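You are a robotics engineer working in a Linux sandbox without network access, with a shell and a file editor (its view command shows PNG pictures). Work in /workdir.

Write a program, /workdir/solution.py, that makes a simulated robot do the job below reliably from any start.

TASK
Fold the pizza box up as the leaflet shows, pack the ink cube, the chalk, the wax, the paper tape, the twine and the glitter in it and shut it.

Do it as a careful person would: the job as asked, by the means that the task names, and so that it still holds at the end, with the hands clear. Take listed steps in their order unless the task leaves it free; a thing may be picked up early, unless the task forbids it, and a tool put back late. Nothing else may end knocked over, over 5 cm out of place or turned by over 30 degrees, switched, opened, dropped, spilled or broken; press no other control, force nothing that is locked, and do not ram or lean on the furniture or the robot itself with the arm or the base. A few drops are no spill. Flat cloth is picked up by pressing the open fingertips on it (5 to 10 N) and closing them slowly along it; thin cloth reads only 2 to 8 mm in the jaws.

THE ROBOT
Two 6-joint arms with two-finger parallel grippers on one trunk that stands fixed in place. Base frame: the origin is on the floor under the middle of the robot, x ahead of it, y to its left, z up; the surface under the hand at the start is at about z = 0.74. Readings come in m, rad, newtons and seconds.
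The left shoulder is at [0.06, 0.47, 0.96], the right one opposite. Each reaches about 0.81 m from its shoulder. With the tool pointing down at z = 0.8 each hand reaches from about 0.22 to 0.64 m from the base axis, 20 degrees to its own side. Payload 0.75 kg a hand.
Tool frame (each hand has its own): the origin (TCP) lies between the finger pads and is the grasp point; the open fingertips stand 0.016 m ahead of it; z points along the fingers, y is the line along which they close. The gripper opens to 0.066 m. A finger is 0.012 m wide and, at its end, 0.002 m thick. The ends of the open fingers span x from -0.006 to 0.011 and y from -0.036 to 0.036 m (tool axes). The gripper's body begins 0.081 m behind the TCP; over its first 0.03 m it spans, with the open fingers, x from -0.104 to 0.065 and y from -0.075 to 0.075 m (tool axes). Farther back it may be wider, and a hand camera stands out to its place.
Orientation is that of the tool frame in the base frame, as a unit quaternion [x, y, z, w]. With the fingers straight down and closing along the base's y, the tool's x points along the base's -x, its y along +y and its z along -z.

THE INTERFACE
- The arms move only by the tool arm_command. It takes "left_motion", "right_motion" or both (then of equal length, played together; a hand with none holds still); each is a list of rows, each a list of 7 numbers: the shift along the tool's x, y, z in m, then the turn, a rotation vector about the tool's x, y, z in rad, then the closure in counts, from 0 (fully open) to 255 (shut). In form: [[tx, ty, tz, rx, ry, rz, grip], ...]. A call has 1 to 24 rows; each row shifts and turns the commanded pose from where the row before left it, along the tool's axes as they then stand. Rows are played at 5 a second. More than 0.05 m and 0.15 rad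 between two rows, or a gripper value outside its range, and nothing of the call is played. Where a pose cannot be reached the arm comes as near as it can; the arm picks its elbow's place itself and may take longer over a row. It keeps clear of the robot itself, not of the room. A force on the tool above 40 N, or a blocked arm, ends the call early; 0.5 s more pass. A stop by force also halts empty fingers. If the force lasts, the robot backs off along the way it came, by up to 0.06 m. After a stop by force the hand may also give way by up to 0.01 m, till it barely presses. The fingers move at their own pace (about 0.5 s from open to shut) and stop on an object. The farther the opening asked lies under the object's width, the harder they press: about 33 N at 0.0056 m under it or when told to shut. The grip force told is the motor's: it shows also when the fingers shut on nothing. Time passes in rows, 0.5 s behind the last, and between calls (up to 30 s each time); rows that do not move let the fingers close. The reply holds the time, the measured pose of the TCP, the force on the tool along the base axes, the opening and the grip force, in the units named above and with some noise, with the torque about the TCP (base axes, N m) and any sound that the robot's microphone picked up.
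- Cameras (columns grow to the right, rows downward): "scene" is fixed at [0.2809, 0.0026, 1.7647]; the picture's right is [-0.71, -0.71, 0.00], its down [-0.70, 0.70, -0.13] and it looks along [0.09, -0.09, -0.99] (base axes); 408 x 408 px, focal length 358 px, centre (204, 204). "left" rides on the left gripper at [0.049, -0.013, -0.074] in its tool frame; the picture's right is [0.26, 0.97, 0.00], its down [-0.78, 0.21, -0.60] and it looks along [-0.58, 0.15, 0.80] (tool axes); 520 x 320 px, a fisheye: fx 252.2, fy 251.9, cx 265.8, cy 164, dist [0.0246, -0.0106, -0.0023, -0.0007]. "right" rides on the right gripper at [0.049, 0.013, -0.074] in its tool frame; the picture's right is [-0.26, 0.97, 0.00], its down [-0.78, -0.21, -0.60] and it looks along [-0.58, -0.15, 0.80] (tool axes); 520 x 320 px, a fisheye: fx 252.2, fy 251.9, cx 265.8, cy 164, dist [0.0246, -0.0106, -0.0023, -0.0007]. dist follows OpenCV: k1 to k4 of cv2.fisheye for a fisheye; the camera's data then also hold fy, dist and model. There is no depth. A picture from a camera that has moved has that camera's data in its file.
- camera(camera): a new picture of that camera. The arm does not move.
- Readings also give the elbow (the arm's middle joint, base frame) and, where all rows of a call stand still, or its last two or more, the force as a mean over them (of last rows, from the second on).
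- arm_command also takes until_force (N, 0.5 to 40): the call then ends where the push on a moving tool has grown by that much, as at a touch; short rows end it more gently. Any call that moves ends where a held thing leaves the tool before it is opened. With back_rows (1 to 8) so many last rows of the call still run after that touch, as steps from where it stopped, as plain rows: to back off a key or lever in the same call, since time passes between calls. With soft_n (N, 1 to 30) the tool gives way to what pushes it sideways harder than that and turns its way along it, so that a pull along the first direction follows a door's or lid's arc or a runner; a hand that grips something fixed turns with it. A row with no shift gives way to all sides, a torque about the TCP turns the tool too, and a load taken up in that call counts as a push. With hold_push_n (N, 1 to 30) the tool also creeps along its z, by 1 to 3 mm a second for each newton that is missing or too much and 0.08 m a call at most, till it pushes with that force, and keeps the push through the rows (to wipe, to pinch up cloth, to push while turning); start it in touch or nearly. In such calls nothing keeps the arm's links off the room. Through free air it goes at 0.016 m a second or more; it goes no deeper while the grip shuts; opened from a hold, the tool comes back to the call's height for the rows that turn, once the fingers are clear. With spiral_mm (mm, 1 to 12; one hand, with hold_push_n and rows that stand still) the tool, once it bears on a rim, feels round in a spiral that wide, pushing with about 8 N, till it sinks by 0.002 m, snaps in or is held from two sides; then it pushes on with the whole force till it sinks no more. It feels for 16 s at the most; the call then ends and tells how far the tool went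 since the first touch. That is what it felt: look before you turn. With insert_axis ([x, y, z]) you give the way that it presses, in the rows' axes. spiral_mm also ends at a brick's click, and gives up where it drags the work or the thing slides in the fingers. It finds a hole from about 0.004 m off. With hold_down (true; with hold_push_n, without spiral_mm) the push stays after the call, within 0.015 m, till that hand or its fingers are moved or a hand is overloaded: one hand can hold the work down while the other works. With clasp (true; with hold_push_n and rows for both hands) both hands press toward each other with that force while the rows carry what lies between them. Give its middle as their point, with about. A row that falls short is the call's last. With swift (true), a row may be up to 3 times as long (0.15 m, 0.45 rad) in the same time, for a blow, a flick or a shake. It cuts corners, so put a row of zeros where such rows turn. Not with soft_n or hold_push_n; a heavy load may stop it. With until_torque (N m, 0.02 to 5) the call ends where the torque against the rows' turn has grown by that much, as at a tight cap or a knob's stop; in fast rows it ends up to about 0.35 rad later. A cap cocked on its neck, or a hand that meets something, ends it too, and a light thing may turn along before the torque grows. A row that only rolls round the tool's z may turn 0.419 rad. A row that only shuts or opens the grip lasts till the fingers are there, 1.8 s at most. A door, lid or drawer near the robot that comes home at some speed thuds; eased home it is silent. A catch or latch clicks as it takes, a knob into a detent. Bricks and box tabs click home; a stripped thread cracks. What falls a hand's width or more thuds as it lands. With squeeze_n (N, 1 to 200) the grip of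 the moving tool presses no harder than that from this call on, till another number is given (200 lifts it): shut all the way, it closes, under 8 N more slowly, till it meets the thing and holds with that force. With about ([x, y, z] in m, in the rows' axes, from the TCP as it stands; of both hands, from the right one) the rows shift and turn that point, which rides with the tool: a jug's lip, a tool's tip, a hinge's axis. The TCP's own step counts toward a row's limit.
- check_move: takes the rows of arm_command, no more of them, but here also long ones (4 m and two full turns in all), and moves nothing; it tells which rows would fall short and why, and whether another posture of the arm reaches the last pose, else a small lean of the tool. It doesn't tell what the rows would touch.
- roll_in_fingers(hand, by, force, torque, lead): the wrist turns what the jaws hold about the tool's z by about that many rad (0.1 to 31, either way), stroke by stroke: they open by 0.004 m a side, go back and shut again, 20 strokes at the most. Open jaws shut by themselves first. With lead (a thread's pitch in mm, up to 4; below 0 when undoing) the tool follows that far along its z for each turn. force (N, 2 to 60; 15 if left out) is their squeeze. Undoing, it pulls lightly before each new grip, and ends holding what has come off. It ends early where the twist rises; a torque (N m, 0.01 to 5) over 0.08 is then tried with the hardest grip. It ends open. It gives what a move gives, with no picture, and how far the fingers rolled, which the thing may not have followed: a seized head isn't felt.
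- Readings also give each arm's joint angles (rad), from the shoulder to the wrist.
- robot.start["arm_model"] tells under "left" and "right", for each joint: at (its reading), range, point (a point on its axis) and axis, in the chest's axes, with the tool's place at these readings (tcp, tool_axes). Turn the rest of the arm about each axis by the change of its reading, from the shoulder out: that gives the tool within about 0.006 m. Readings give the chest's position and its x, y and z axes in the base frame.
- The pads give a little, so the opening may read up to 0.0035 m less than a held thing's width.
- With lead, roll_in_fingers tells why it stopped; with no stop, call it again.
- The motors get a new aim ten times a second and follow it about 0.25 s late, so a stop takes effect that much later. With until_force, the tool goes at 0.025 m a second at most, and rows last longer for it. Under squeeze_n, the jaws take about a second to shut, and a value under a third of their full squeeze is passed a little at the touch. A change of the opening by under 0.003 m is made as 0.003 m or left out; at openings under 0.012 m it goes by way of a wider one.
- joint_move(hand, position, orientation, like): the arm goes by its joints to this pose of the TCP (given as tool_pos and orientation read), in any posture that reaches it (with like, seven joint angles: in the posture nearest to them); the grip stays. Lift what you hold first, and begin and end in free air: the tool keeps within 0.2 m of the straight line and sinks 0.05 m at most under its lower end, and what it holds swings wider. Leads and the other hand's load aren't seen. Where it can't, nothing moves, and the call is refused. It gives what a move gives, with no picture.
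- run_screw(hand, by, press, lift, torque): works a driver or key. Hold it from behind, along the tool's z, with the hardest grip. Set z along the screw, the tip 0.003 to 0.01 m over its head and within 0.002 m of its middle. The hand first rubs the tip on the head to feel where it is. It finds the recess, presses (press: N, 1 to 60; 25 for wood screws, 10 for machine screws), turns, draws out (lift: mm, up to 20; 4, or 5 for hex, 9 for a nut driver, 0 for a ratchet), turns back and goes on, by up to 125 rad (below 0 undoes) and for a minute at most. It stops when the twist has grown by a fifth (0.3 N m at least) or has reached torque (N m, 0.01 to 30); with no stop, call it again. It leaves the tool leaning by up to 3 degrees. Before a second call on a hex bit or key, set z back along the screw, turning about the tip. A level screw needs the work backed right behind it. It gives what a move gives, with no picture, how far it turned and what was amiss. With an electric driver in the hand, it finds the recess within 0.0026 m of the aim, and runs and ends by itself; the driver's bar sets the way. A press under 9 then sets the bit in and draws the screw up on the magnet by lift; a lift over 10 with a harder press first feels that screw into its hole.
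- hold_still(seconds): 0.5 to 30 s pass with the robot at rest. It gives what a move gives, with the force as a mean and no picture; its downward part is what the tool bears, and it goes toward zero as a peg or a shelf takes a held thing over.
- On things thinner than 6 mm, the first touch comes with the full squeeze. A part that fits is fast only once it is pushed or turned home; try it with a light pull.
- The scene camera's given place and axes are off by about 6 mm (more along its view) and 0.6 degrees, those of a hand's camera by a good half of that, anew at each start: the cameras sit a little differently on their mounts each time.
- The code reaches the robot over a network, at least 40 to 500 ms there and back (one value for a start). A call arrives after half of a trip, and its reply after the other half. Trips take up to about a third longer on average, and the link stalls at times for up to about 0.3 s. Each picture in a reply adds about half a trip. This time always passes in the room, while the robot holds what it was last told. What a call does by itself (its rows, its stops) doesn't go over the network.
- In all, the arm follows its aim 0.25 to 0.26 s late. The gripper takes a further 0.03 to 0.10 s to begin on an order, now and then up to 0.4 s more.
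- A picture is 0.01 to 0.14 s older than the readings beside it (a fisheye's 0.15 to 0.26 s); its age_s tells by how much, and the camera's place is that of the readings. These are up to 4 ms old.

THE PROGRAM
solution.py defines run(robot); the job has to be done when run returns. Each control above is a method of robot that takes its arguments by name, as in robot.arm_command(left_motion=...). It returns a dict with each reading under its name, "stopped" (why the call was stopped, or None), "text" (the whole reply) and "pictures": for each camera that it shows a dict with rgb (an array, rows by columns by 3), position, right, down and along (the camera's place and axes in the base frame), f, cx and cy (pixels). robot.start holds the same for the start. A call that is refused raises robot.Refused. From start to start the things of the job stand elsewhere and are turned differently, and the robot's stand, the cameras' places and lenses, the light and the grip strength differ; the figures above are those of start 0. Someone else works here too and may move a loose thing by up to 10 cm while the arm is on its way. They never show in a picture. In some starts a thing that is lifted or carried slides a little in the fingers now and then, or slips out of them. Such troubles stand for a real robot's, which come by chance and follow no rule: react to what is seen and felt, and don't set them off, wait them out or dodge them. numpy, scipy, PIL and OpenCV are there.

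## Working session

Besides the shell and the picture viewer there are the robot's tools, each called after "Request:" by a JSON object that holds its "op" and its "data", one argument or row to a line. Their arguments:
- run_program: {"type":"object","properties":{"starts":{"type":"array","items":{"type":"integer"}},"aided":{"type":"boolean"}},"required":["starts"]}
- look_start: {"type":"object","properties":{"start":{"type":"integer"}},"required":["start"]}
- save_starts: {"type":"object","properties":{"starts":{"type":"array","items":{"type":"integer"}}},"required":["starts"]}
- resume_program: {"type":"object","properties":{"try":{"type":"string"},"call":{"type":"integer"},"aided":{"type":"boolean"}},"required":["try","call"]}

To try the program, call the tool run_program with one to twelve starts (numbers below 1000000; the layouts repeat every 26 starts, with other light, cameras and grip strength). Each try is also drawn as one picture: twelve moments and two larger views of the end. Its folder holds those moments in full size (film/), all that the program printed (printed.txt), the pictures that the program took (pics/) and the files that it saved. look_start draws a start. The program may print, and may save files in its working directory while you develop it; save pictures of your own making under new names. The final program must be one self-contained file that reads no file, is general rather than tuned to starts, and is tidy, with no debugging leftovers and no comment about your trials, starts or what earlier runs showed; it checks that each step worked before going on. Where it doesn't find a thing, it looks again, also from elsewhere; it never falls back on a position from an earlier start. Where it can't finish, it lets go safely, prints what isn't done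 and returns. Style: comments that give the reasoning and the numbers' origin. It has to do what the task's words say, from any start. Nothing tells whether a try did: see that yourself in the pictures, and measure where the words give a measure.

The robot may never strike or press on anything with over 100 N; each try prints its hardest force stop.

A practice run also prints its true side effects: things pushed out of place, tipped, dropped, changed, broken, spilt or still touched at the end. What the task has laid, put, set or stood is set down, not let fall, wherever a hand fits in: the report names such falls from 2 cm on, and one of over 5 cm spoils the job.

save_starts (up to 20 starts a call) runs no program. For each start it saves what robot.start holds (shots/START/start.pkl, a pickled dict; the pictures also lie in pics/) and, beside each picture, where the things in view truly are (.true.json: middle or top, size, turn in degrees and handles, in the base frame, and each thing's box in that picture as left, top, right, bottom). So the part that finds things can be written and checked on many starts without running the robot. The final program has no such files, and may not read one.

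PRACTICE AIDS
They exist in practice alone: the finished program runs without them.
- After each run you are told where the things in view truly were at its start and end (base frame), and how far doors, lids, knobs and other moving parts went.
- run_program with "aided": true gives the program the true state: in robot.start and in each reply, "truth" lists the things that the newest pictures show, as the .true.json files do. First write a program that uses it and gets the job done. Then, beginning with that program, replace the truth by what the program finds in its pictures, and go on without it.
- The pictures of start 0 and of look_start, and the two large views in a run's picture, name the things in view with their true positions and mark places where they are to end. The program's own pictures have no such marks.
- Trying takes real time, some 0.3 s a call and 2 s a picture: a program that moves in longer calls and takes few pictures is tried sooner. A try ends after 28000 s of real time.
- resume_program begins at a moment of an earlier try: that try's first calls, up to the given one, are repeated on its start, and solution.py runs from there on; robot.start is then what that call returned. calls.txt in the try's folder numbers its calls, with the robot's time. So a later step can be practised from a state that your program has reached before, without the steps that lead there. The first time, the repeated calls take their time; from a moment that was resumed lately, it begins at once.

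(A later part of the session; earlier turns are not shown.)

```bash
cd /workdir && cat src/60_strokes.py src/70_job.py
```

```text
# ---------------------------------------------------------------- strokes

TIP_HALF = 5.2 * MM                  # half the width of a fingertip's edge


def astride(crease, lean, sideways, flip):
    """Tool axes with one finger beyond the other as seen from the crease. The tips lean toward the crease by `lean`
    and along it by `sideways` degrees; `flip` (1 or -1) picks the side on which the camera rides."""
    y = flip * crease.out
    upright = np.array([np.cross(y, -crease.up), y, -crease.up]).T
    return about(crease.axis, -lean) @ about(crease.out, sideways) @ upright


def one_finger(crease, R, width, tip, outer=1, push=None):
    """The aim that puts the lowest part of the outer (1) or inner (-1) fingertip's pad at a point."""
    finger = R[:, 1] * np.sign(R[:, 1] @ crease.out) * outer * width / 2
    corner = -R[:, 0] * TIP_HALF * np.clip(R[:, 0] @ crease.up / 0.1, -1, 1)
    return Aim(tip - finger - corner, R, width, push)


class FlapStroke:
    """Raises a flap that lies on the table and bends it over, with the pad of one open finger. No fingertip gets under
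    card that lies flat: the pad first lifts the cut edge by friction till the crease keeps a little of the bend."""

    LEAN = 6            # degrees; with 25 the edge slips off the pad
    LIFT = 22           # degrees; some 8 of them stay

    def __init__(self, name, length, radius, station, sideways, flip):
        """The flap's length from its crease, the radius at which the finger ends up pushing, and its place along
        the crease (all mm)."""
        self.name, self.length, self.radius = name, length, radius - abs(sideways) / 15
        self.station, self.sideways, self.flip = station, sideways, flip
        self.touches = carried_by(name)

    def hand(self, crease, degrees, tip, push):
        """The idle finger stays over the card; as the flap rises it can come in and make room for the other hand."""
        width = np.interp(degrees, [40, 80], [OPEN, 0.024])
        return one_finger(crease, astride(crease, self.LEAN, self.sideways, self.flip), width, tip, push=push)

    def on_edge(self, box, degrees, force=0.0, off=0.0):
        """The fingertip against the cut edge, or `off` metres clear of it, pushing toward the crease."""
        crease = Crease(box, self.name)
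        way = crease.way(degrees)
        return self.hand(crease, degrees, crease.face(self.station, self.length, degrees) + off * way, -force * way)

    def behind(self, box, degrees, force=0.0, off=0.0):
        """The finger behind the flap. Its edge slides up the pad as it rises; past upright the tip pushes its face."""
        crease = Crease(box, self.name)
        edge = crease.face(self.station, self.length, degrees)
        depth = min(np.interp(degrees, [35, 75], [8, self.length - self.radius]) * MM, edge[2] - TABLE_Z)
        inward = crease.way(max(degrees, 90) + 90)
        tip = edge - depth * crease.way(max(degrees, 90 - self.LEAN)) - off * inward
        return self.hand(crease, degrees, tip, force * inward)

    def tip(self, box, now):
        """Where the fingertip truly is: the flap's angle by that, and the distance from the crease in mm."""
        crease = Crease(box, self.name)
        tip = now.p - one_finger(crease, now.R, now.width, np.zeros(3)).p
        return crease.angle(tip), np.linalg.norm(np.cross(tip - crease.origin, crease.axis)) / MM

    def lifted(self, box, now):
        """While lifting: the flap's angle by the fingertip's height, and how far (m) that has run on toward the crease."""
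        crease = Crease(box, self.name)
        tip = now.p - one_finger(crease, now.R, now.width, np.zeros(3)).p - crease.origin
        angle = np.arcsin(np.clip((tip @ crease.up + 0.0005) / (self.length * MM), -1, 1))
        return np.degrees(angle), self.length * MM * np.cos(angle) - tip @ crease.out

    def hold_spots(self):
        """Where to hold the box, with a price. Off the line of the push the box turns, far from the crease it tips."""
        parent, point, axis, _ = PANELS[self.name]
        along, inward = np.abs(axis), np.array([axis[1], -axis[0]])
        return [(abs(aside) / 80 + (deep - 70) / 200, parent, point + (self.station + aside) * along + deep * inward)
                for aside in (0, -15, 15, -30, 30) for deep in (70, 85, 100, 115)]

    def outline(self, box, end):
        """A few aims that span the room the stroke needs."""
        start = self.behind(box, box.angles[self.name], off=0.004)
        return [raised(start, 0.04), start] + [self.behind(box, a) for a in np.linspace(45, end, 4)]


class EarStroke:
    """Pinches an ear and turns it about its crease. A mere push would tip the limp side over instead, till the ear's
    corner digs into the floor."""

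    RADIUS, HEIGHT = 35, 23              # mm of the fingertips from the ear's crease and from the side's

    def __init__(self, name, upright, flip):
        """The side is kept at `upright` degrees meanwhile: the more it leans out, the farther the hand reaches."""
        self.name, self.upright, self.flip = name, upright, flip
        self.side, self.sign = PANELS[name][0], 1 if name[-1] == "+" else -1
        self.touches = [name, self.side]

    def aim(self, box, degrees, width=0.0):
        crease = Crease(box.bent({self.side: self.upright}), self.name)
        y, z = self.flip * crease.way(degrees + 90), -self.sign * crease.along
        tip = crease.origin + (self.RADIUS * crease.way(degrees) - (HALF_Y + self.HEIGHT) * z) * MM
        return Aim(tip, np.array([np.cross(y, z), y, z]).T, width)

    def hold_spots(self):
        return [(abs(x) / 300 + y / 500, "floor", (x, -self.sign * y)) for x in (0, -25, 25) for y in (0, 20, 40)]

    def outline(self, box, end):
        start = self.aim(box, box.angles[self.name], OPEN)
        return [raised(start, 0.04), start._replace(width=0.04)] + [self.aim(box, a) for a in np.linspace(30, end, 5)]


class FrontStroke(FlapStroke):
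    """Raises the front wall by the inner wall's edge. Of the three creases in a row the one that is bent furthest
    first gives for good. That has to be the wall top's, so the finger keeps low and pushes the edge inward."""

    LIFT = 25
    # The front wall's angle, the bend above it, how far the tip is below the edge (mm), and the push (N).
    BREAK = np.array([(2, 2, 4, 7), (8, 14, 4, 8), (12, 28, 4, 9), (12, 55, 7, 6)])
    # Then the finger takes a deeper hold and follows the wall's own arc. With a bend over 90 only the top would give.
    RAISE = np.array([(2, 35, 20, 3), (16, 58, 20, 4), (45, 60, 20, 4), (85, 60, 20, 4)])

    def __init__(self, station, sideways, flip):
        super().__init__("front", 83, 60, station, sideways, flip)

    def against(self, box, wall, bend, depth, force=0.0, off=0.0):
        crease = Crease(box, "front")
        edge = Crease(box.bent({"front": wall}), "top").face(self.station, 44, bend)
        depth = min((depth + abs(self.sideways) / 15) * MM, edge[2] - TABLE_Z)
        inward = crease.way(max(wall + bend, 90) + 90)
        tip = edge - depth * crease.way(max(wall + bend, 90 - self.LEAN)) - off * inward
        width = np.interp(wall + bend, [40, 100], [OPEN, 0.036])
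        return one_finger(crease, astride(crease, self.LEAN, self.sideways, self.flip), width, tip, push=force * inward)

    def outline(self, box, end):
        start = self.against(box, *self.BREAK[0], off=0.005)
        return [raised(start, 0.04), start] + [self.against(box, *node) for node in self.RAISE[1:]]


class RollStroke:
    """Rolls the wall top and the inner wall over. One fingertip bends them while the other comes down outside the
    front wall, so that in the end the doubled wall stands between the pads."""

    name, touches = "front", carried_by("front") + ["front ear+", "front ear-"]

    def __init__(self, station, sideways, flip):
        self.station, self.sideways, self.flip = station, sideways, flip

    # Angles of front wall, wall top and inner wall; the fingertip's distance from the inner wall's crease and the
    # outer pad's gap to the wall (mm); the push (N) across the inner wall and down along it.
    PATH = np.array([(86, 52, 10, 25, 12, 3, 0),     # upright first, or the inner wall would drag the ears in
                     (88, 55, 30, 26, 10, 4, 0),
                     (89, 48, 65, 26, 7, 5, 0),      # the inner wall breaks over the ears and sweeps them back
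                     (89, 52, 88, 26, 5, 2, 0)])
    SHUT = (90, 60, 120, 26, 0)

    def aim(self, box, wall, top, bend, radius, gap, across=0.0, along=0.0, off=0.0):
        crease, inner = Crease(box, "front"), Crease(box.bent({"front": wall, "top": top}), "inner")
        outward, total = inner.way(bend - 90), wall + top + bend
        # Leaning, the outer finger reaches lower than the inner one.
        R = astride(crease, np.interp(total, [100, 150, 200, 245], [5, 25, 25, 0]), self.sideways, self.flip)
        tip = inner.face(self.station, radius, bend) + (off + np.interp(total, [150, 200], [0.002, 0])) * outward
        # The outer pad meets the wall at its upper corner or with its tip.
        corner, jaws, normal = crease.face(self.station, WALL, wall) - tip, self.flip * R[:, 1], crease.way(wall - 90)
        width = max(corner @ jaws, corner @ normal / (jaws @ normal)) + gap * MM
        width = np.clip(width * np.interp(total, [115, 145], [0, 1]), 0, OPEN)
        return one_finger(crease, R, width, tip, outer=-1, push=along * inner.way(bend) - across * outward)

    def start(self, box):
        return *(box.angles[name] for name in carried_by("front")), 25, 12, 0, 0

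    def hold_spots(self):
        return [(abs(y - self.station) / 300 + x / 300, "floor", (x, y)) for x in (0, 20, 40) for y in range(-60, 61, 20)]

    def outline(self, box, end):
        start = self.aim(box, *self.start(box), off=0.016)
        return [raised(start, 0.04), start] + [self.aim(box, *node) for node in (*self.PATH[[0, 2]], self.SHUT)]


class BackStroke:
    """Raises the back wall, with the lid in line with it, by pinching a wing. The wing turns between the pads."""

    name, touches = "back", carried_by("back")
    STATION, HEIGHT, OVERLAP = 160, 22, 9          # mm: the pivot on the blank and off the lid, the tips beyond it

    def __init__(self, wing, lean, flip):
        self.wing, self.lean, self.flip = wing, lean, flip

    def aim(self, box, degrees, width=0.0):
        bent = box.bent({"back": degrees})
        crease = Crease(bent, self.wing)
        pivot = crease.origin + (self.STATION * crease.along + self.HEIGHT * crease.way(bent.angles[self.wing])) * MM
        R = astride(Crease(box.bent({"back": 0}), self.wing), 0, 0, self.flip)
        R = about(Crease(box, "back").axis, np.interp(degrees, [0, 90], [self.lean, 44])) @ R
        return Aim(pivot + R[:, 2] * self.OVERLAP * MM, R, width)

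    def hold_spots(self):
        side = -1 if self.wing[-1] == "+" else 1
        return [(abs(x - 10) / 300 + y / 300, "floor", (x, side * y)) for x in (-20, 0, 20) for y in (20, 35, 50)]

    def outline(self, box, end):
        start = self.aim(box, box.angles["back"], 0.03)
        return [raised(start._replace(width=OPEN), 0.04), start] + [self.aim(box, a) for a in np.linspace(30, end, 4)]


class LidStroke:
    """Pushes the lid shut from behind with the far finger, while the near one tucks the flap in."""

    name, touches = "lid", carried_by("back")
    LENGTH, DEPTH = 129, 25                        # mm: the lid, and the far fingertip below its edge
    BENT, RADIUS = 105, 15.7                       # the flap's angle, and the near fingertip below its crease (mm)

    def __init__(self, station, sideways, flip):
        self.station, self.sideways, self.flip = station, sideways, flip

    def aim(self, box, wall, bend, force=0.0, off=0.0):
        """The far fingertip on the lid. The hand leans more and more, which keeps the near one above the flap."""
        crease, total = Crease(box, "back"), wall + bend
        edge = Crease(box.bent({"back": wall}), "lid").face(self.station, self.LENGTH, bend)
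        inward = crease.way(max(total, 90) + 90)
        tip = edge - self.DEPTH * MM * crease.way(max(total, 84)) - off * inward
        R = astride(crease, np.interp(total, [110, 145], [6, 22]), self.sideways, self.flip)
        return one_finger(crease, R, OPEN, tip, push=force * inward)

    def jig(self, box, bend, short=0.0, along=0.0, down=1.0):
        """The far fingertip on the lid and the near pad flat on the bent flap, or `short` mm before it. Once the pad
        touches the flap's root it sets the flap's angle, however hard it pushes along the lid (N)."""
        crease, bent = Crease(box, "back"), box.bent({"back": 90, "lid": bend})
        forward = crease.way(90 + bend)
        near = Crease(bent, "flap").face(self.station, self.RADIUS, self.BENT) + short * MM * forward
        R = astride(crease, 180 - bend - self.BENT, self.sideways, self.flip)
        return one_finger(crease, R, OPEN, near, outer=-1, push=down * crease.way(180 + bend) - along * forward)

    def outline(self, box, end):
        start = self.aim(box, box.angles["back"], box.angles["lid"], off=0.015)
        return ([raised(start, 0.05), start] + [self.aim(box, 90, a) for a in np.linspace(0, min(end, 68), 4)]
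                + [self.jig(box, 70, 38), self.jig(box, 81)] * (end > 80))


# ---------------------------------------------------------------- the job

SAFE = 0.012                         # room that a hand wants to things that it is not to touch


class Workshop:
    """What the robot knows of the table, and the moves that all steps share."""

    HOLD = 15.0                      # N

    def __init__(self, robot):
        self.hands = Hands(robot)
        self.estimate = Estimate(self.hands.arms)
        self.clutter = []                # obstacles beside the box
        self.far = 0.645                 # the leaflet's foot
        self.holding = {}                # arm: the panel that it presses down

    @property
    def box(self):
        return self.estimate.believed()

    def obstacles(self, box=None, without=()):
        names = [name for name in NAMES if name not in without]
        return self.clutter + [Obstacle((box or self.box).standing(names), 0.008)]

    def home(self, arm):
        return Aim(np.array([0.3, arm.side * 0.47, 0.95]), attitude(0, 0, 0), OPEN)

    def travel(self, arm, end):
        """Bring a hand through free air to an aim, clear of the box and of the other arm."""
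        other = self.hands.other(arm)
        obstacles = self.obstacles() + [arm_obstacle(other, [other.goal])]
        start = arm.goal

        def route(height, by_home):
            stops = [raised(a, max(0, TABLE_Z + height - a.p[2])) for a in (start, end)]
            stops[1:1] = [self.home(arm)] * by_home
            middle = sum((swing(arm, a, b._replace(width=end.width)) for a, b in zip(stops, stops[1:])), [])
            return line(start, stops[0]) + middle + line(stops[-1], end)

        options = [(height + 0.3 * by_home, (height, by_home)) for height in (0, 0.08, 0.14, 0.22) for by_home in (0, 1)]
        (total, choice), = cheapest(options, lambda o, limit: crowding(arm, route(*o)[::2], obstacles, self.far, limit))
        if total > 3:
            raise Failed(f"no free way for the {arm.name} hand")
        self.hands.follow({arm: route(*choice)}, rest=1)
        if not arm.in_step:
            self.hands.jump(arm, end)
        self.estimate.drift(arm)

    def look(self, arm):
        """Refine the belief by a picture from a hand that stands still."""
        picture = self.hands.picture(arm.name)
        if arm.opening > OPEN - 0.001:
            self.estimate.see_fingers(arm.name, picture)
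        return self.estimate.see_box(arm.name, picture, (30, 20, 12, 8, 5, 3, 3))

    # -- holding the box down

    def hold_options(self, arm, spots):
        """Shut fingertips on a panel, leaning away from the other hand."""
        box, options = self.box, []
        for price, panel, spot in spots:
            if cv2.pointPolygonTest(np.float32(PANELS[panel][3]), tuple(map(float, spot)), True) < 12:
                continue
            away = bearing(box.at(*spot, 3) - arm.chain.shoulder)
            for lean, swerve, roll in product((12, 22, 32, 42), (-40, -20, 0, 20, 40), (0, 90, -90, 180)):
                R = attitude(away + swerve, lean, away + swerve + roll)
                options.append((price + abs(lean - 22) / 400 + abs(swerve) / 1000 + abs(roll) / 2000, (panel, tuple(spot), R)))
        return options

    def hold_aims(self, hold):
        _, spot, R = hold
        sunk = (finger_points(0.0) @ R.T)[:, 2].min()
        aim = Aim(self.box.at(*spot, 3) - UP * sunk, R, 0.0)
        return [Aim(aim.p - R[:, 2] * 0.06, R, 0.0), aim]

    def hold(self, arm, hold):
        if self.holding.get(arm) is hold:
            return
        self.let_go(arm)
        self.travel(arm, self.hold_aims(hold)[0])
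        self.look(arm)
        aim = self.hold_aims(hold)[1]
        near = line(arm.goal, raised(aim, 0.006))
        self.holding[arm] = hold
        self.hands.follow({arm: near + line(near[-1], aim, 0.003)
                           + [aim._replace(push=-UP * self.HOLD * s) for s in (0.3, 0.6, 1)]})
        arm.way[:] = 0                   # from here on the joints' friction helps to hold the box, whichever way

    def push(self, arm, aims, **options):
        """Play aims that push on the box, while the hand that holds it down pushes back along the table."""
        other, paths = self.hands.other(arm), {arm: aims}
        if other in self.holding:
            pushes = [np.zeros(3) if aim.push is None else aim.push for aim in aims]
            paths[other] = [Aim(None, None, 0.0, -UP * self.HOLD - 0.8 * push * [1, 1, 0]) for push in pushes]
        return self.hands.follow(paths, **options)

    def let_go(self, arm):
        if self.holding.pop(arm, None):
            aim = arm.goal
            self.hands.follow({arm: [raised(aim, 0.003), raised(aim, 0.008)]
                               + line(raised(aim, 0.008), Aim(aim.p - aim.R[:, 2] * 0.06, aim.R, aim.width))})

    def park(self, arm):
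        self.let_go(arm)
        self.travel(arm, self.home(arm))

    def plan(self, arm, strokes, end):
        """The stroke for one hand and the hold for the other that leave the most room."""
        box, other, name = self.box, self.hands.other(arm), strokes[0][1].name
        still = self.obstacles(without=strokes[0][1].touches)
        swept = np.vstack([box.bent({name: a}).standing(carried_by(name)) for a in np.linspace(box.angles[name], end, 5)])
        standing, best = self.obstacles() + [Obstacle(swept, 0.008)], (3.0, None, None)
        alone = {}                       # what each hold costs, the working hand aside

        def hold_cost(hold, limit):
            key = hold[1], hold[2].tobytes()
            if key not in alone:
                alone[key] = crowding(other, self.hold_aims(hold), standing, self.far, best[0])
            if alone[key] >= limit:
                return alone[key]
            aims = self.hold_aims(hold)
            return alone[key] + working.cost(other, aims, other.solve(aims)[0])

        for total, stroke in cheapest(strokes, lambda s, limit: crowding(arm, s.outline(box, end), still, self.far, limit), 6, 3.0):
            if total >= best[0]:
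                break
            holds = self.hold_options(other, stroke.hold_spots())
            if other in self.holding:             # staying where it is saves the other hand a trip
                panel, spot, _ = self.holding[other]
                holds += [(price + np.linalg.norm(np.subtract(place, spot)) / 80, self.holding[other])
                          for price, parent, place in stroke.hold_spots() if parent == panel]
            working = arm_obstacle(arm, stroke.outline(box, end))
            for more, hold in cheapest(holds, hold_cost, 1, best[0] - total):
                best = (total + more, stroke, hold)
        if best[1] is None:
            raise Failed(f"no room to fold the {name}")
        return best
```

```bash
cd /workdir && cat src/80_fold.py
```

```text
class Folder(Workshop):

    def arm_of(self, name):
        return self.hands.left if name[-1] == "+" else self.hands.right

    def catch_edge(self, arm, stroke, grip):
        """Press a fingertip against the cut edge of a flap that lies flat."""
        box = self.box
        beside = stroke.on_edge(box, 0, off=0.004)
        down = line(arm.goal, raised(beside, 0.008), 0.02) + line(raised(beside, 0.008), beside, 0.003)
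        # The fingertip bears on the table with 3 N till it has the edge, so that it cannot ride over the card.
        across = [beside] * 2 + [stroke.on_edge(box, 0, off=0.002)] + [stroke.on_edge(box, 0, f) for f in (0, 2, 4, 6)]
        across += [stroke.on_edge(box, 2, f) for f in np.linspace(8, grip, 3)]
        self.push(arm, down + [aim._replace(push=aim.push - 3 * UP) for aim in across])
        note("edge", *stroke.tip(box, arm.now), arm.force, self.hands.other(arm).force, self)

    def lift_edge(self, arm, stroke, grip):
        """Lift a flat flap by its cut edge. Tells how far it got."""
        self.catch_edge(arm, stroke, grip)
        box, angle, asked = self.box, 0.0, 2.0
        while asked < angle + 35 and angle < stroke.LIFT:
            # The push follows the flap's true angle, which lags behind the one asked for.
            push = stroke.on_edge(box, angle, grip).push
            self.push(arm, [stroke.on_edge(box, asked + more)._replace(push=push) for more in (2, 4)])
            asked += 4
            rise, slid = stroke.lifted(box, arm.now)

            if slid > 0.016:
                self.push(arm, [Aim(arm.now.p + UP * 0.005, arm.goal.R, OPEN)])
                break
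            angle = rise
        else:
            back = zip(np.linspace(angle, 10, 4), np.linspace(grip, 0.3 * grip, 4))
            self.push(arm, [stroke.on_edge(box, a, f) for a, f in back] + [stroke.on_edge(box, 10, off=0.004)])
        self.hands.move(arm, raised(stroke.on_edge(box, 0, off=0.004), 0.04), rest=1)
        return angle

    def bend_flap(self, arm, stroke, end):
        """Push a flap that stands off the table over to an angle. Gives the angle that the finger reached."""
        hands, box, name = self.hands, self.box, stroke.name
        start = box.angles[name] if stroke.length < 50 else 2.0
        first = stroke.behind(box, start, off=0.005)
        angles = np.r_[np.arange(start, 45, 3), np.arange(max(45, start), end - 15, 5)]
        forces = np.interp(angles, [20, 60, 90], [10, 7, 5]) * 39 / stroke.length ** 0.5 / 39 ** 0.5
        ramp = [stroke.behind(box, start, f) for f in np.linspace(0, forces[0], 4)[:-1]]
        self.push(arm, line(arm.goal, first, 0.006) + ramp + [stroke.behind(box, a, f) for a, f in zip(angles, forces)])
        asked = angles[-1]
        for _ in range(4):
            got, radius = stroke.tip(box, arm.now)
            note("flap", name, "asked", asked, "got", got, radius, self)
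            if got > end - 3:
                break
            more = np.linspace(asked, asked + min(20, end - got), 4)[1:]
            self.push(arm, [stroke.behind(box, a, 5) for a in more])
            asked = more[-1]
        return got

    def ease_off(self, arm, stroke, got):
        hands, box = self.hands, self.box
        hands.take(hands.robot.hold_still(seconds=2))
        back = [stroke.behind(box, a, f) for a, f in zip(np.linspace(got, 0.55 * got - 5, 8), np.linspace(3, 0, 8))]
        clear = stroke.behind(box, 0.55 * got - 5, off=0.004)
        self.push(arm, back + [clear] + line(clear, raised(clear, (stroke.length - stroke.radius + 30) * MM)))
        self.estimate.expect(stroke.name, 0.57 * got, 6)
        self.estimate.loosen(0.006, 3)
        self.hands.move(arm, arm.goal._replace(width=OPEN), rest=2)
        self.look(arm)

    def fold_flap(self, arm, strokes, end):
        stroke = self.get_ready(arm, strokes, end)
        if self.box.angles[stroke.name] < 8:
            angle = self.lift_edge(arm, stroke, 14 * (39 / stroke.length) ** 0.5)
            if angle < 17:
                raise Failed("slipped")
            self.estimate.expect(stroke.name, 0.6 * (angle - 11), 2)
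            self.estimate.loosen(0.006, 4)
            self.look(arm)
            note("set", self.box.angles[stroke.name], err(self), self)
        return stroke, self.bend_flap(arm, stroke, end)

    def fold_side(self, name, end=143):
        arm = self.arm_of(name)
        strokes = [(abs(sideways) / 150 + abs(station) / 300, FlapStroke(name, WALL, 31, station, sideways, flip))
                   for station, sideways, flip in product((0, -25, 25, -50, 50), (0, -15, 15, -30, 30), (1, -1))]
        self.ease_off(arm, *self.fold_flap(arm, strokes, end))

    def fold_wing(self, name, end=165):
        strokes = [(abs(sideways) / 150 + abs(station - 184) / 300, FlapStroke(name, 31, 24, station, sideways, flip))
                   for station, sideways, flip in product((184, 164, 204), (0, -15, 15, -30, 30), (1, -1))]
        arm = self.arm_of(name)
        self.ease_off(arm, *self.fold_flap(arm, strokes, end))

    def fold_lid_flap(self, arm, end=100):
        strokes = [(abs(sideways) / 150 + abs(station) / 300, FlapStroke("flap", 31, 24, station, sideways, flip))
                   for station, sideways, flip in product((0, -25, 25, -50, 50), (0, -15, 15, -30, 30), (1, -1))]
        stroke, got = self.fold_flap(arm, strokes, end)
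        asked = end
        while self.hands.robot.truth["flap"] < 99 and asked < 150:
            asked += 5
            self.push(arm, [stroke.behind(self.box, asked, 5)] * 2, rest=1)
            note("more", asked, stroke.tip(self.box, arm.now), self)
        self.ease_off(arm, stroke, 100)

    def get_ready(self, arm, strokes, end):
        other = self.hands.other(arm)
        total, stroke, hold = self.plan(arm, strokes, end)
        print("plan", stroke.name, round(total, 2), vars(stroke), hold[1])
        if self.holding.get(other) is not hold:
            self.park(arm)
        self.hold(other, hold)
        self.travel(arm, stroke.outline(self.box, end)[0])
        self.look(arm)
        return stroke

    def fold_ear(self, name, end=152):
        arm, hands = self.arm_of(name), self.hands
        strokes = [((86 - upright) / 40, EarStroke(name, upright, flip)) for upright, flip in product((86, 78, 70), (1, -1))]
        stroke = self.get_ready(arm, strokes, end)
        box = self.box
        start = box.angles[name]
        hands.follow({arm: line(arm.goal, stroke.aim(box, start, 0.04), 0.015) + [stroke.aim(box, start)]}, rest=4, squeeze_n=10)
        for part in np.array_split(np.linspace(start, end, 24), 4):
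            hands.follow({arm: [stroke.aim(box, a) for a in part]})

        hands.take(hands.robot.hold_still(seconds=2))
        last = EarStroke(name, 88, stroke.flip).aim(box, 90)
        back = [stroke.aim(box, a) for a in np.linspace(end, 95, 9)]
        hands.follow({arm: back + line(back[-1], last, 0.003) + [last, last._replace(width=0.03)]}, rest=2)
        hands.move(arm, raised(arm.goal, 0.04), squeeze_n=200)
        self.estimate.expect(name, 0.55 * end, 8)

    def fold_front(self, arm):
        hands = self.hands
        strokes = [(abs(sideways) / 150 + abs(station) / 300, FrontStroke(station, sideways, flip))
                   for station, sideways, flip in product((0, -15, 15), (0, -15, 15, -30, 30), (1, -1))]
        stroke = self.get_ready(arm, strokes, 88)
        self.lift_edge(arm, stroke, 10)
        self.estimate.loosen(0.003, 2)
        self.look(arm)
        note("set", self)
        box = self.box
        for path, rest in ((stroke.BREAK, (2, 28, 7)), (stroke.RAISE, (42, 32, 20))):
            first = stroke.against(box, *path[0, :3], off=0.006)
            ramp = [stroke.against(box, *path[0, :3], path[0, 3] * share) for share in (0, 0.3, 0.6)]
            self.push(arm, line(arm.goal, first, 0.006) + ramp)
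            for a, b in zip(path, path[1:]):
                self.push(arm, [stroke.against(box, *node) for node in np.linspace(a, b, 8)[1:]])
                note("front", b, "off by", (arm.now.p - arm.goal.p) * 1000, self)
            hands.take(hands.robot.hold_still(seconds=2))
            clear = stroke.against(box, *rest, off=0.006)
            self.push(arm, [stroke.against(box, *node) for node in np.linspace(path[-1], (*rest, 0), 10)] + [clear])
            note("eased", self)
        hands.move(arm, raised(clear, 0.05))

    def roll_front(self, arm):
        hands = self.hands
        strokes = [(abs(sideways) / 150 + abs(station) / 300, RollStroke(station, sideways, flip))
                   for station, sideways, flip in product((45 * arm.side,), (15 * arm.side,), (1, -1))]
        stroke = self.get_ready(arm, strokes, 90)
        box = self.box
        start = stroke.start(box)
        hands.move(arm, stroke.aim(box, *start, off=0.016), step=0.015)
        path = np.vstack([start, stroke.PATH])
        for a, b in zip(path, path[1:]):
            for part in np.array_split(np.linspace(a, b, 9)[1:], 2):
                with suppress(Slipped):          # the card is between the pads now and then
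                    self.push(arm, [stroke.aim(box, *node) for node in part])
                note("roll", part[-1][:4].astype(int), "off", (arm.now.p - arm.goal.p) * 1000, arm.force, arm.opening * 1000, self)
        shut = stroke.aim(box, *stroke.SHUT)._replace(width=0.0)
        with suppress(Slipped):
            self.push(arm, [aim._replace(width=0.0) for aim in line(arm.goal, shut, 0.002)], rest=4, squeeze_n=9)
        note("shut", (arm.now.p - shut.p) * 1000, arm.opening * 1000, self)
        return stroke, shut

    def latch(self, arm, shut):
        """Press the ridge of the pinched wall flat with the other hand, which drives the tabs into their slots."""
        hands, other = self.hands, self.hands.other(arm)
        self.let_go(other)
        for name, angle in zip(carried_by("front"), RollStroke.SHUT):
            self.estimate.expect(name, angle, 1)
        box, options = self.box, []
        for y, lean, across, roll in product((20, 35, 50), (50, 55, 60), (35, 50, 65), (90, -90)):
            heading = box.yaw + (90 - across) * arm.side
            R = attitude(heading, lean, heading + roll)
            flank = finger_points(0.0, 0.015, 2)[1::2] @ R.T
            flank = flank[np.argmin(flank @ (UP + 0.3 * box.axes[:, 0]))]
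            options.append((y / 500 + (60 - lean) / 100 + abs(across - 50) / 300,
                            Aim(box.at(-63, -y * arm.side, 45.5) - flank, R, 0.0)))
        busy = self.clutter + [arm_obstacle(arm, [shut])]
        (total, aim), = cheapest(options, lambda a, limit: crowding(other, [a, raised(a, 0.02)], busy, self.far, limit))
        print(total, box.local(aim.p), aim.R)
        self.travel(other, raised(aim, 0.02))
        hands.move(other, aim, step=0.004)
        hands.heard = ""
        for force in (5, 10, 14, 16, 18, 20, 22, 24, 26):
            with suppress(Slipped):
                hands.follow({other: [aim._replace(push=force * (0.2 * box.axes[:, 0] - UP))] * 2}, rest=1)
            note("press", force, box.local(other.now.p), other.force, arm.opening * 1000, self)
            if hands.heard.count("click") >= 2:
                break
        # Without the friction of the pinch the same push seats the tabs fully.
        hands.follow({arm: [shut, shut._replace(width=0.02)]}, rest=2, squeeze_n=200)
        hands.follow({other: [aim._replace(push=force * (0.2 * box.axes[:, 0] - UP))] * 2}, rest=4)
        hands.follow({other: [aim] + line(aim, raised(aim, 0.03), 0.01)})
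        note("out", self)
        hands.move(arm, raised(arm.goal, 0.05))
        for name in NAMES[1:4] + ["side+", "side-", "front ear+", "front ear-"]:
            self.estimate.expect(name, 90, 1)

    def raise_back(self, arm, end=95):
        hands, wing = self.hands, "wing+" if arm.side > 0 else "wing-"
        strokes = [(lean / 200, BackStroke(wing, lean, flip)) for lean, flip in product((0, 15, 30), (1, -1))]
        stroke = self.get_ready(arm, strokes, end)
        box = self.box
        start = box.angles["back"]
        hands.follow({arm: line(arm.goal, stroke.aim(box, start, 0.03), 0.015) + [stroke.aim(box, start)]}, rest=4, squeeze_n=10)
        for part in np.array_split(np.linspace(start, end, 32), 4):
            hands.follow({arm: [stroke.aim(box, a) for a in part]})
            note("back", part[-1], (arm.now.p - arm.goal.p) * 1000, arm.force, self)
        hands.take(hands.robot.hold_still(seconds=2))
        hands.follow({arm: [stroke.aim(box, a) for a in np.linspace(end, 55, 12)] + [stroke.aim(box, 55, 0.03)]}, rest=2)
        hands.move(arm, Aim(arm.goal.p - 0.05 * arm.goal.R[:, 2], arm.goal.R, 0.03), squeeze_n=200)
        self.estimate.expect("back", 42, 5)

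    def flank_aims(self, arm, point, inward, options):
        """Ways to lay the flank of the shut fingers across the top of a wall, from outside. Fingertips would dig in."""
        aims = []
        for lean, swerve, roll in options:
            heading = bearing(inward) + swerve
            R = attitude(heading, lean, heading + roll)
            flank = finger_points(0.0, 0.015, 2)[1::2] @ R.T
            aims.append(((60 - lean) / 100 + abs(swerve) / 300, Aim(point - flank[np.argmin(flank @ (UP + 0.3 * inward))], R, 0.0)))
        return aims

    def lower_lid(self, arm):
        hands, other, box = self.hands, self.hands.other(arm), self.box
        strokes = [(abs(sideways) / 150 + abs(station) / 300, LidStroke(station, sideways, flip))
                   for station, sideways, flip in product((0,), (0, -15, 15, -30, 30), (1, -1))]
        still = self.obstacles(without=LidStroke.touches + carried_by("front"))
        (total, stroke), = cheapest(strokes, lambda s, limit: crowding(arm, s.outline(box, 90), still, self.far, limit))
        inward = -other.side * box.axes[:, 1]
        swept = np.vstack([box.bent({"back": 90, "lid": a}).standing(LidStroke.touches) for a in (0, 15, 30, 45)])
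        busy = self.clutter + [Obstacle(swept, 0.008), arm_obstacle(arm, stroke.outline(box, 45))]
        options = self.flank_aims(other, box.at(-25, other.side * 85, 40.5), inward, product((50, 55, 60), (-30, -15, 0, 15, 30), (90, -90)))
        (more, hold), = cheapest(options, lambda a, limit: crowding(other, [a, raised(a, 0.02)], busy, self.far, limit))
        print(total, vars(stroke), more, box.local(hold.p))
        self.let_go(other)
        self.travel(other, raised(hold, 0.02))
        hands.follow({other: line(other.goal, hold, 0.004) + [hold._replace(push=f * (0.2 * inward - UP)) for f in (3, 6, 9)]})
        self.travel(arm, stroke.outline(box, 80)[0])
        self.look(arm)
        box = self.box
        note("before", box.angles["back"], box.angles["lid"], self)
        start = box.angles["back"], box.angles["lid"]
        hands.move(arm, stroke.aim(box, *start, off=0.015), step=0.015)
        hands.move(arm, stroke.aim(box, *start), step=0.005)
        for a, b in ((start, (90, 0)), ((90, 0), (90, 25)), ((90, 25), (90, 45))):
            hands.follow({arm: [stroke.aim(box, *node, 1.5) for node in np.linspace(a, b, 9)[1:]]})
            note("lid", b, (arm.now.p - arm.goal.p) * 1000, arm.force, self)
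        hands.follow({other: [hold, raised(hold, 0.004)] + line(raised(hold, 0.004), Aim(hold.p - 0.08 * hold.R[:, 2], hold.R, 0.0))})
        hands.follow({arm: [stroke.aim(box, 90, x, 1.5) for x in np.linspace(45, 68, 9)[1:]]})
        note("lowered", (arm.now.p - arm.goal.p) * 1000, self)
        self.estimate.expect("back", 89, 2); self.estimate.expect("lid", 68, 3); self.estimate.loosen(0.006, 2)
        print(self.look(arm), err(self), self.box.angles["lid"], self.box.angles["flap"])
        hands.move(arm, stroke.jig(self.box, 70, 38), step=0.004)
        note("jig", self)
        return stroke

    def back_up(self, other, stroke):
        arm, box, options = self.hands.other(other), self.box, []
        for lean, back in product((15, 30, 45), (0, 90, 180, 270)):
            R = attitude(box.yaw - 90 * other.side, lean, box.yaw + back)
            reach = -(finger_points(0.0, 0.018, 2) @ R.T @ box.axes[:, 0]).min() / MM
            options.append((lean / 300, Aim(box.at(70.5 + reach, stroke.station, 26), R, 0.0)))
        busy = self.clutter + [arm_obstacle(arm, [arm.goal, stroke.jig(box, 70), stroke.jig(box, 81)])]
        way = lambda a: [Aim(a.p + 0.012 * box.axes[:, 0] + UP * h, a.R, 0.0) for h in (0.04, 0)] + [a]
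        (total, stop), = cheapest(options, lambda a, limit: crowding(other, way(a), busy, self.far, limit))
        print("backstop", total, box.local(stop.p))
        self.travel(other, way(stop)[0])
        self.hands.move(other, way(stop)[1], step=0.015)
        self.hands.move(other, stop, step=0.003)
        note("stop", (other.now.p - stop.p) * 1000, self)
        return stop

    def tuck_flap(self, arm, stroke, stop):
        hands, other, box = self.hands, self.hands.other(arm), self.box
        ahead = box.axes[:, 0]
        # The lid's angle, the pad's way to go (mm), the push along the lid and down on it (N).
        path = np.array([(70, 38, 0, 1), (70, 16, 0, 1), (70, 8, 0, 1), (70, 0, 0, 0.5), (70, 0, 4, 0.5), (70, 0, 8, 0.5),
                         (75, 0, 8, 1), (81, 0, 8, 1.5), (81, 0, 3, 2), (81, 8, 0, 2)])
        for a, b in zip(path, path[1:]):
            aims = [stroke.jig(box, *node) for node in np.linspace(a, b, 6)[1:]]
            with suppress(Slipped):
                hands.follow({arm: aims, other: [stop._replace(push=-max(0, a.push @ ahead) * ahead) for a in aims]})
            note("tuck", b, (arm.now.p - arm.goal.p) * 1000, (other.now.p - stop.p) * 1000, self)
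        hands.move(arm, stroke.aim(box, 90, 81, 2), step=0.004)
        note("let flap go", (arm.now.p - arm.goal.p) * 1000, self)
        for bend, f in ((85, 3), (90, 4), (90, 7), (90, 10)):
            hands.follow({arm: [stroke.aim(box, 90, bend, f)] * 3})
            note("press", bend, f, (arm.now.p - arm.goal.p) * 1000, arm.force, self)
        hands.move(other, Aim(stop.p + 0.012 * ahead, stop.R, 0.0), Aim(stop.p + 0.012 * ahead + UP * 0.08, stop.R, 0.0))
        note("backstop off", self)
        for h in (0.003, 0.01, 0.02, 0.08):
            hands.move(arm, raised(stroke.aim(box, 90, 90), h), step=0.005, rest=2)
            note("up", h * 1000, self)
        self.estimate.expect("lid", 88, 3); self.estimate.expect("flap", 88, 3)

    def slide(self, arm, side, shift, yaw):
        """Take the box by a side wall and slide it over the table."""
        hands = self.hands
        self.park(hands.other(arm))

        def grip(box, width, station=0, sideways=0, flip=1):
            crease, angle = Crease(box, side), box.angles[side]
            R = astride(crease, 90 - angle, sideways, flip)
            return Aim(crease.origin + (station * crease.along + 24 * crease.way(angle)) * MM, R, width)

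        self.travel(arm, raised(grip(self.box, OPEN), 0.05))
        self.look(arm)
        box = self.box
        hands.move(arm, grip(box, 0.03), step=0.015)
        hands.follow({arm: [grip(box, 0.0)]}, rest=4, squeeze_n=15)
        poses = [Box(box.origin + shift * s, about(UP, yaw * s) @ box.axes, box.angles) for s in np.linspace(0, 1, 12)]
        hands.follow({arm: [grip(b, 0.0) for b in poses]})
        hands.follow({arm: [grip(poses[-1], 0.03)]}, rest=2, squeeze_n=200)
        hands.move(arm, raised(grip(poses[-1], OPEN), 0.05))
        self.estimate.mean[self.estimate.POSE] += [*shift, 0, 0, np.radians(yaw)]
        self.estimate.loosen(0.004, 2)
        self.look(arm)
```

```bash
cd /workdir && cat src/dbg.py mk.sh lay.py last.sh; for f in c0 f6 f11 g1 g7 d1; do echo "### $f"; cat ex/$f.py; done
```

```text
# ---- development helpers
import pickle
np.set_printoptions(precision=1, suppress=True, linewidth=200)
TN = {"right side": "side-", "left side": "side+", "right back ear": "back ear-", "left back ear": "back ear+",
      "right front ear": "front ear-", "left front ear": "front ear+", "right lid wing": "wing-", "left lid wing": "wing+",
      "back wall": "back", "front wall": "front", "wall top": "top", "inner wall": "inner", "lid": "lid", "lid flap": "flap"}


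def truth_of(reply):
    out = {}
    for t in reply.get("truth") or []:
        n = t["name"]
        if n == "pizza box":
            out["box"] = (*t["centre"], wrap(t["yaw"] + 90), t["tilt"])
        elif n.startswith("pizza box ") and "now" in t:
            out[TN.get(n[10:], n[10:])] = t["now"]
    return out


def draw(view, box, tg=None, sc=2):
    im = cv2.resize(view.picture["rgb"][..., ::-1], None, fx=sc, fy=sc, interpolation=cv2.INTER_CUBIC)
    for n in NAMES:
        uv = view.project(box.on(n, RINGS[n]))
        cv2.polylines(im, [np.round(np.clip((uv + 0.5) * sc - 0.5, -4000, 4000) * 8).astype("i4")], True, (255, 128, 0), 1, cv2.LINE_AA, 3)
    if tg is not None:
        for u in tg:
            cv2.circle(im, tuple(np.round((u + 0.5) * sc - 0.5).astype(int)), 1, (0, 200, 0), -1)
    return im


class Counting:
    def __init__(self, robot):
        self._r, self.n, self.start, self.Refused, self.truth = robot, 0, robot.start, robot.Refused, {}
        self.known = {}

    def __getattr__(self, name):
        def call(**kw):
            r = getattr(self._r, name)(**kw)
            self.n += 1
            self.truth = truth_of(r); self.known.update(self.truth)
            self.all_truth = r.get("truth")
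            if name == "camera":
                pickle.dump((kw["camera"], r["pictures"][kw["camera"]], dict(self.known), dict(self.truth), r.get("truth")), open(f"cam{self.n:04d}.pkl", "wb"))
            if r.get("stopped"):
                print("   !! call", self.n, name, "stopped:", r["stopped"])
            for l in r["text"].split("\n"):
                if "click" in l or "sound" in l or "thud" in l: print("   !! call", self.n, l[:150])
            extra = [k for k in r if k not in self.start and k not in ("taken", "truth", "pictures") and "joints allow" not in k and "mean force" not in k and "stop" not in k]
            for k in extra:
                print("   !! call", self.n, k, ":", r[k])
            return r
        return call


def _register():
    import sys, types
    m = types.ModuleType("devsol")
    for k, v in list(globals().items()):
        if isinstance(v, type) and v.__module__ in ("<run_path>", "__main__", "solution", "devsol", __name__):
            v.__module__ = "devsol"
            setattr(m, k, v)
    sys.modules["devsol"] = m


def save_state(name, robot, obj):
    _register()
    H = obj[0] if isinstance(obj, tuple) else obj.hands
    keep, H.robot = H.robot, None
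    pickle.dump((robot.n, obj), open(name + ".pkl", "wb"))
    H.robot = keep
    print("checkpoint", name, "call", robot.n)


def load_state(path, robot):
    _register()
    robot.n, obj = pickle.load(open(path, "rb"))
    H = obj[0] if isinstance(obj, tuple) else obj.hands
    H.robot = robot
    obj.clutter = [Obstacle(*c) if isinstance(c, tuple) else c for c in obj.clutter]
    return obj




def true_clutter(T):
    boards, items = [], []
    for trio in (("ink cube", "chalk", "wax"), ("paper tape", "twine", "glitter")):
        c = np.array([T[n]["centre"] for n in trio])
        R = about(UP, bearing(c[2] - c[0]))
        boards.append(block([-0.12, -0.0425, 0], [0.12, 0.0425, 0], 0.005) @ R.T + [*c.mean(0)[:2], 0.748])
        items += [block([-0.018, -0.018, 0], [0.018, 0.018, 0.019], 0.009) @ R.T + [*p[:2], 0.748] for p in c]
    return [Obstacle(np.vstack(boards), 0.005), Obstacle(np.vstack(items), 0.012)]


def note(*a):
    W = a[-1]
    t = W.hands.robot.truth
    f = lambda v: (np.round(v, 1) if not isinstance(v, str) else v)
    short = lambda k: k.replace("front ear", "fe").replace("back ear", "be")
    print(f"[{W.hands.robot.n}]", *map(f, a[:-1]), "| T:", " ".join(f"{short(k)}={round(t[k])}" for k in CREASES if k in t and abs(t[k]) > 1.5),
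          np.array(t["box"])[[0, 1, 3, 4]] * [1000, 1000, 1, 1] if "box" in t else "")


def adopt(W, spread=1.5):
    """Take the crease angles from the truth of the newest pictures."""
    for k, v in W.hands.robot.truth.items():
        if k != "box":
            W.estimate.expect(k, v, spread)


def all_things(robot):
    import json, glob
    return {t["name"]: t for t in robot.start["truth"]}


def snap(W, name, cam="scene"):
    pic = W.hands.picture(cam)
    cv2.imwrite(name + ".png", draw(W.estimate.view(cam, pic), W.box))
    return pic


LOG = []


def log_joints(W):
    H = W.hands; old = H.take
    def take(reply):
        old(reply)
        for n, a in H.arms.items():
            if a.in_step: LOG.append((n, a.q.copy(), a.command.copy(), np.r_[reply[n + "_wrist_force"], reply[n + "_torque"]]))
        pickle.dump(LOG, open("log.pkl", "wb"))
        return reply
    return take


def err(W):
    t = W.hands.robot.truth.get("box")
    return np.r_[(W.box.origin - t[:3]) * 1000, W.box.yaw - t[3]] if t else "?"
#!/bin/bash
# usage: mk.sh experiment.py  -> solution.py
cd /workdir; cat src/[0-9]*.py src/dbg.py "$@" > solution.py; python3 -m py_compile solution.py
import json,glob,pickle,time,numpy as np
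exec(''.join(open(f).read() for f in sorted(glob.glob('/workdir/src/[0-9]*.py'))+['/workdir/src/dbg.py']))
def layout(i):
    T={}
    for f in glob.glob(f'/workdir/shots/{i}/**/*.true.json',recursive=True):
        j=json.load(open(f)); j=j if isinstance(j,list) else j.get('things',j)
        for t in j: T[t['name']]=t
    b=T['pizza box']
    box=Box(np.array([*b['centre'][:2],0.7415]),about(UP,wrap(b['yaw']+90)),{n:0 for n in CREASES})
    return box,T,pickle.load(open(f'/workdir/shots/{i}/start.pkl','rb'))
class Dummy:
    def __init__(s,start): s.start=start
def shop(i,cls=None):
    box,T,s=layout(i)
    W=(cls or Workshop)(Dummy(s)); E=W.estimate
    E.mean[E.POSE]=[*box.origin,0,0,np.radians(box.yaw)]
    W.clutter=true_clutter(T)
    return W
def state(path):
    class R: pass
    return load_state('/workdir/runs/'+path, R())
def why(arm, aims, obstacles, far):
    postures, room = arm.solve(aims)
    own = np.array([hand_points(aim) for aim in aims]); x, z = own[..., 0], own[..., 2]
    return "room %.0f plate %.0f leaflet %.0f table %.0f"%(room*1000, 1000*np.maximum(x - PLATE_X, z - PLATE_Z).min(), 1000*(far + 0.25 * (z - TABLE_Z) - x).min(), 1000*(z[:, -len(BODY_POINTS):].min() - TABLE_Z)), [[round(1000*hand_gap(a,p)) for a in aims] for p in [PLATE_EDGE]+[o.points for o in obstacles]]
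#!/bin/bash
d=$(ls -d /workdir/runs/* | tail -1); grep -v "^plan" $d/printed.txt | cut -c1-200 | head -${1:-40}
### c0


def calibrate(robot):
    W = Folder(robot); H, E = W.hands, W.estimate
    T = all_things(robot)
    W.clutter = true_clutter(T)
    tb = truth_of(robot.start)["box"]
    E.mean[E.POSE] = [tb[0], tb[1], 0.7415, 0, 0, np.radians(tb[3])]
    for arm in (H.left, H.right): H.jump(arm, W.home(arm))
    for arm in (H.left, H.right):
        s = arm.side
        for (x, y, z), hd, lean, back in (((20, 80, 130), -s * 60, 25, -s * 60), ((-20, 90, 90), -s * 90, 35, s*0), ((90, 60, 110), -s * 50, 20, -s * 150), ((-60, 30, 70), -s * 60, 15, -s*20)):
            W.travel(arm, Aim(W.box.at(x, s * y, z), attitude(hd, lean, back), OPEN))
            pic = H.picture(arm.name); E.see_fingers(arm.name, pic)
            share = E.see_box(arm.name, pic, (30, 20, 12, 8, 5, 3, 3))
        W.park(arm)
    print(E.see_box("scene", H.picture("scene")), W.box.origin * 1000, W.box.yaw)
    return W
### f6
def run(robot):
    robot = Counting(robot)
    W = load_state("/workdir/runs/026_start0/cal.pkl", robot); H = W.hands
    for m in "+-":
        W.fold_side("side" + m)
        arm = W.arm_of(m)
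        snap(W, "side" + m, arm.name); note("rest", W); adopt(W)
    for m in "-+":
        for e in ("front ear", "back ear"):
            W.fold_ear(e + m)
            snap(W, e[0] + "ear" + m, W.arm_of(m).name); note("rest", W); adopt(W)
    W.slide(H.left, "side+", np.array([0.03, 0, 0]), 0)
    for k, v in robot.known.items():
        if k != "box": W.estimate.expect(k, v, 0.5)
    note("slid", W.box.origin * 1000, W.box.yaw, W)
    save_state("ears", robot, W)
    W.fold_front(H.left)
    snap(W, "front", "left"); note("rest", W.box.origin * 1000, W.box.yaw, W); adopt(W)
    save_state("front", robot, W)
    W.roll_front(H.left)
    snap(W, "rolled", "left"); note("rest", W); adopt(W)
    save_state("rolled", robot, W)
### f11
def run(robot):
    robot = Counting(robot)
    W = load_state("/workdir/runs/047_start0/front.pkl", robot); H = W.hands
    arm, other = H.left, H.right
    stroke, shut = W.roll_front(arm)
    save_state("pinched", robot, W)
    W.latch(arm, shut)
    snap(W, "rolled", "left"); note("rest", W)
    save_state("rolled", robot, W)
### g1
def run(robot):
    robot = Counting(robot)
    W = load_state("/workdir/runs/060_start0/rolled.pkl", robot); H = W.hands
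    W.slide(H.left, "side+", np.array([-0.10, 0, 0]), 0)
    note("slid", W.box.origin * 1000, W.box.yaw, W)
    save_state("slid", robot, W)
    for m in "+-":
        W.fold_wing("wing" + m)
        snap(W, "wing" + m, W.arm_of(m).name); note("rest", W); adopt(W)
        save_state("wing" + m, robot, W)
    W.fold_lid_flap(H.right)
    snap(W, "flap", "right"); note("rest", W); adopt(W)
    save_state("flap", robot, W)
### g7
def run(robot):
    robot = Counting(robot)
    W = load_state("/workdir/runs/061_start0/wing-.pkl", robot); H = W.hands; E = W.estimate
    E.forget(32, 0.7415, 0.0001); E.forget(33, 0, 0.0003); E.forget(34, 0, 0.0003)
    for a in H.arms.values():
        for _ in range(25): E.drift(a)
    E.loosen(0.008, 4)
    W.look(H.right); print(err(W)); E.see_box("scene", H.picture("scene")); print(err(W))
    W.fold_lid_flap(H.right)
    snap(W, "flap", "right"); note("rest", W.box.angles["flap"], err(W), W); adopt(W)
    W.park(H.right); W.let_go(H.left)
    W.slide(H.left, "side+", np.array([0.03, 0, 0]), 8)
    W.raise_back(H.right)
    snap(W, "back", "right"); note("rest", W); adopt(W)
    W.park(H.right); W.park(H.left)
    save_state("back", robot, W)
    stroke = W.lower_lid(H.right)
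    stop = W.back_up(H.left, stroke)
    W.extra = stroke, tuple(stop)
    save_state("lowered", robot, W)
    snap(W, "lowered", "right"); note("rest", W)
    W.tuck_flap(H.right, stroke, stop)
    snap(W, "shut", "right"); note("rest", W)
    H.take(robot.hold_still(seconds=10))
    snap(W, "shut2", "right"); note("rest", W)
### d1
import time
def run(robot):
    robot = Counting(robot); t0 = time.time()
    W = Folder(robot); H, E = W.hands, W.estimate
    for arm in (H.left, H.right): H.jump(arm, W.home(arm))
    H.picture("scene")
    T = {t["name"]: t for t in robot.all_truth}
    W.clutter = true_clutter(T)
    tb = robot.truth["box"]
    E.mean[E.POSE] = [tb[0], tb[1], 0.7415, 0, 0, np.radians(tb[3])]
    for arm, trio in ((H.left, ("ink cube", "chalk", "wax")), (H.right, ("paper tape", "twine", "glitter"))):
        s = arm.side
        for (x, y, z), hd, lean, back in (((20, 80, 130), -s * 60, 25, -s * 60), ((-20, 90, 90), -s * 90, 35, s*0), ((90, 60, 110), -s * 50, 20, -s * 150), ((-60, 30, 70), -s * 60, 15, -s*20)):
            try:
                W.travel(arm, Aim(W.box.at(x, s * y, z), attitude(hd, lean, back), OPEN))
            except (Failed, robot.Refused) as e:
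                print("skip", e); continue
            pic = H.picture(arm.name); E.see_fingers(arm.name, pic)
            share = E.see_box(arm.name, pic, (30, 20, 12, 8, 5, 3, 3))
            print(robot.n, share, err(W))
        for n in trio:
            p = np.array(T[n]["centre"]); away = bearing(p - arm.chain.shoulder)
            lean = 0 if np.linalg.norm((p - arm.chain.shoulder)[:2]) < 0.56 else 20
            try:
                W.travel(arm, Aim(p + UP * 0.06, attitude(away, lean, away), OPEN))
            except (Failed, robot.Refused) as e:
                print("skip", e); continue
            pic = H.picture(arm.name); E.see_fingers(arm.name, pic)
            v = E.view(arm.name, pic)
            pickle.dump((n, arm.name, v.position, v.axes, T), open(f"item{robot.n:04d}.pkl", "wb"))
        W.park(arm)
    print("began", t0 % 10000, "ended", time.time() % 10000)
```

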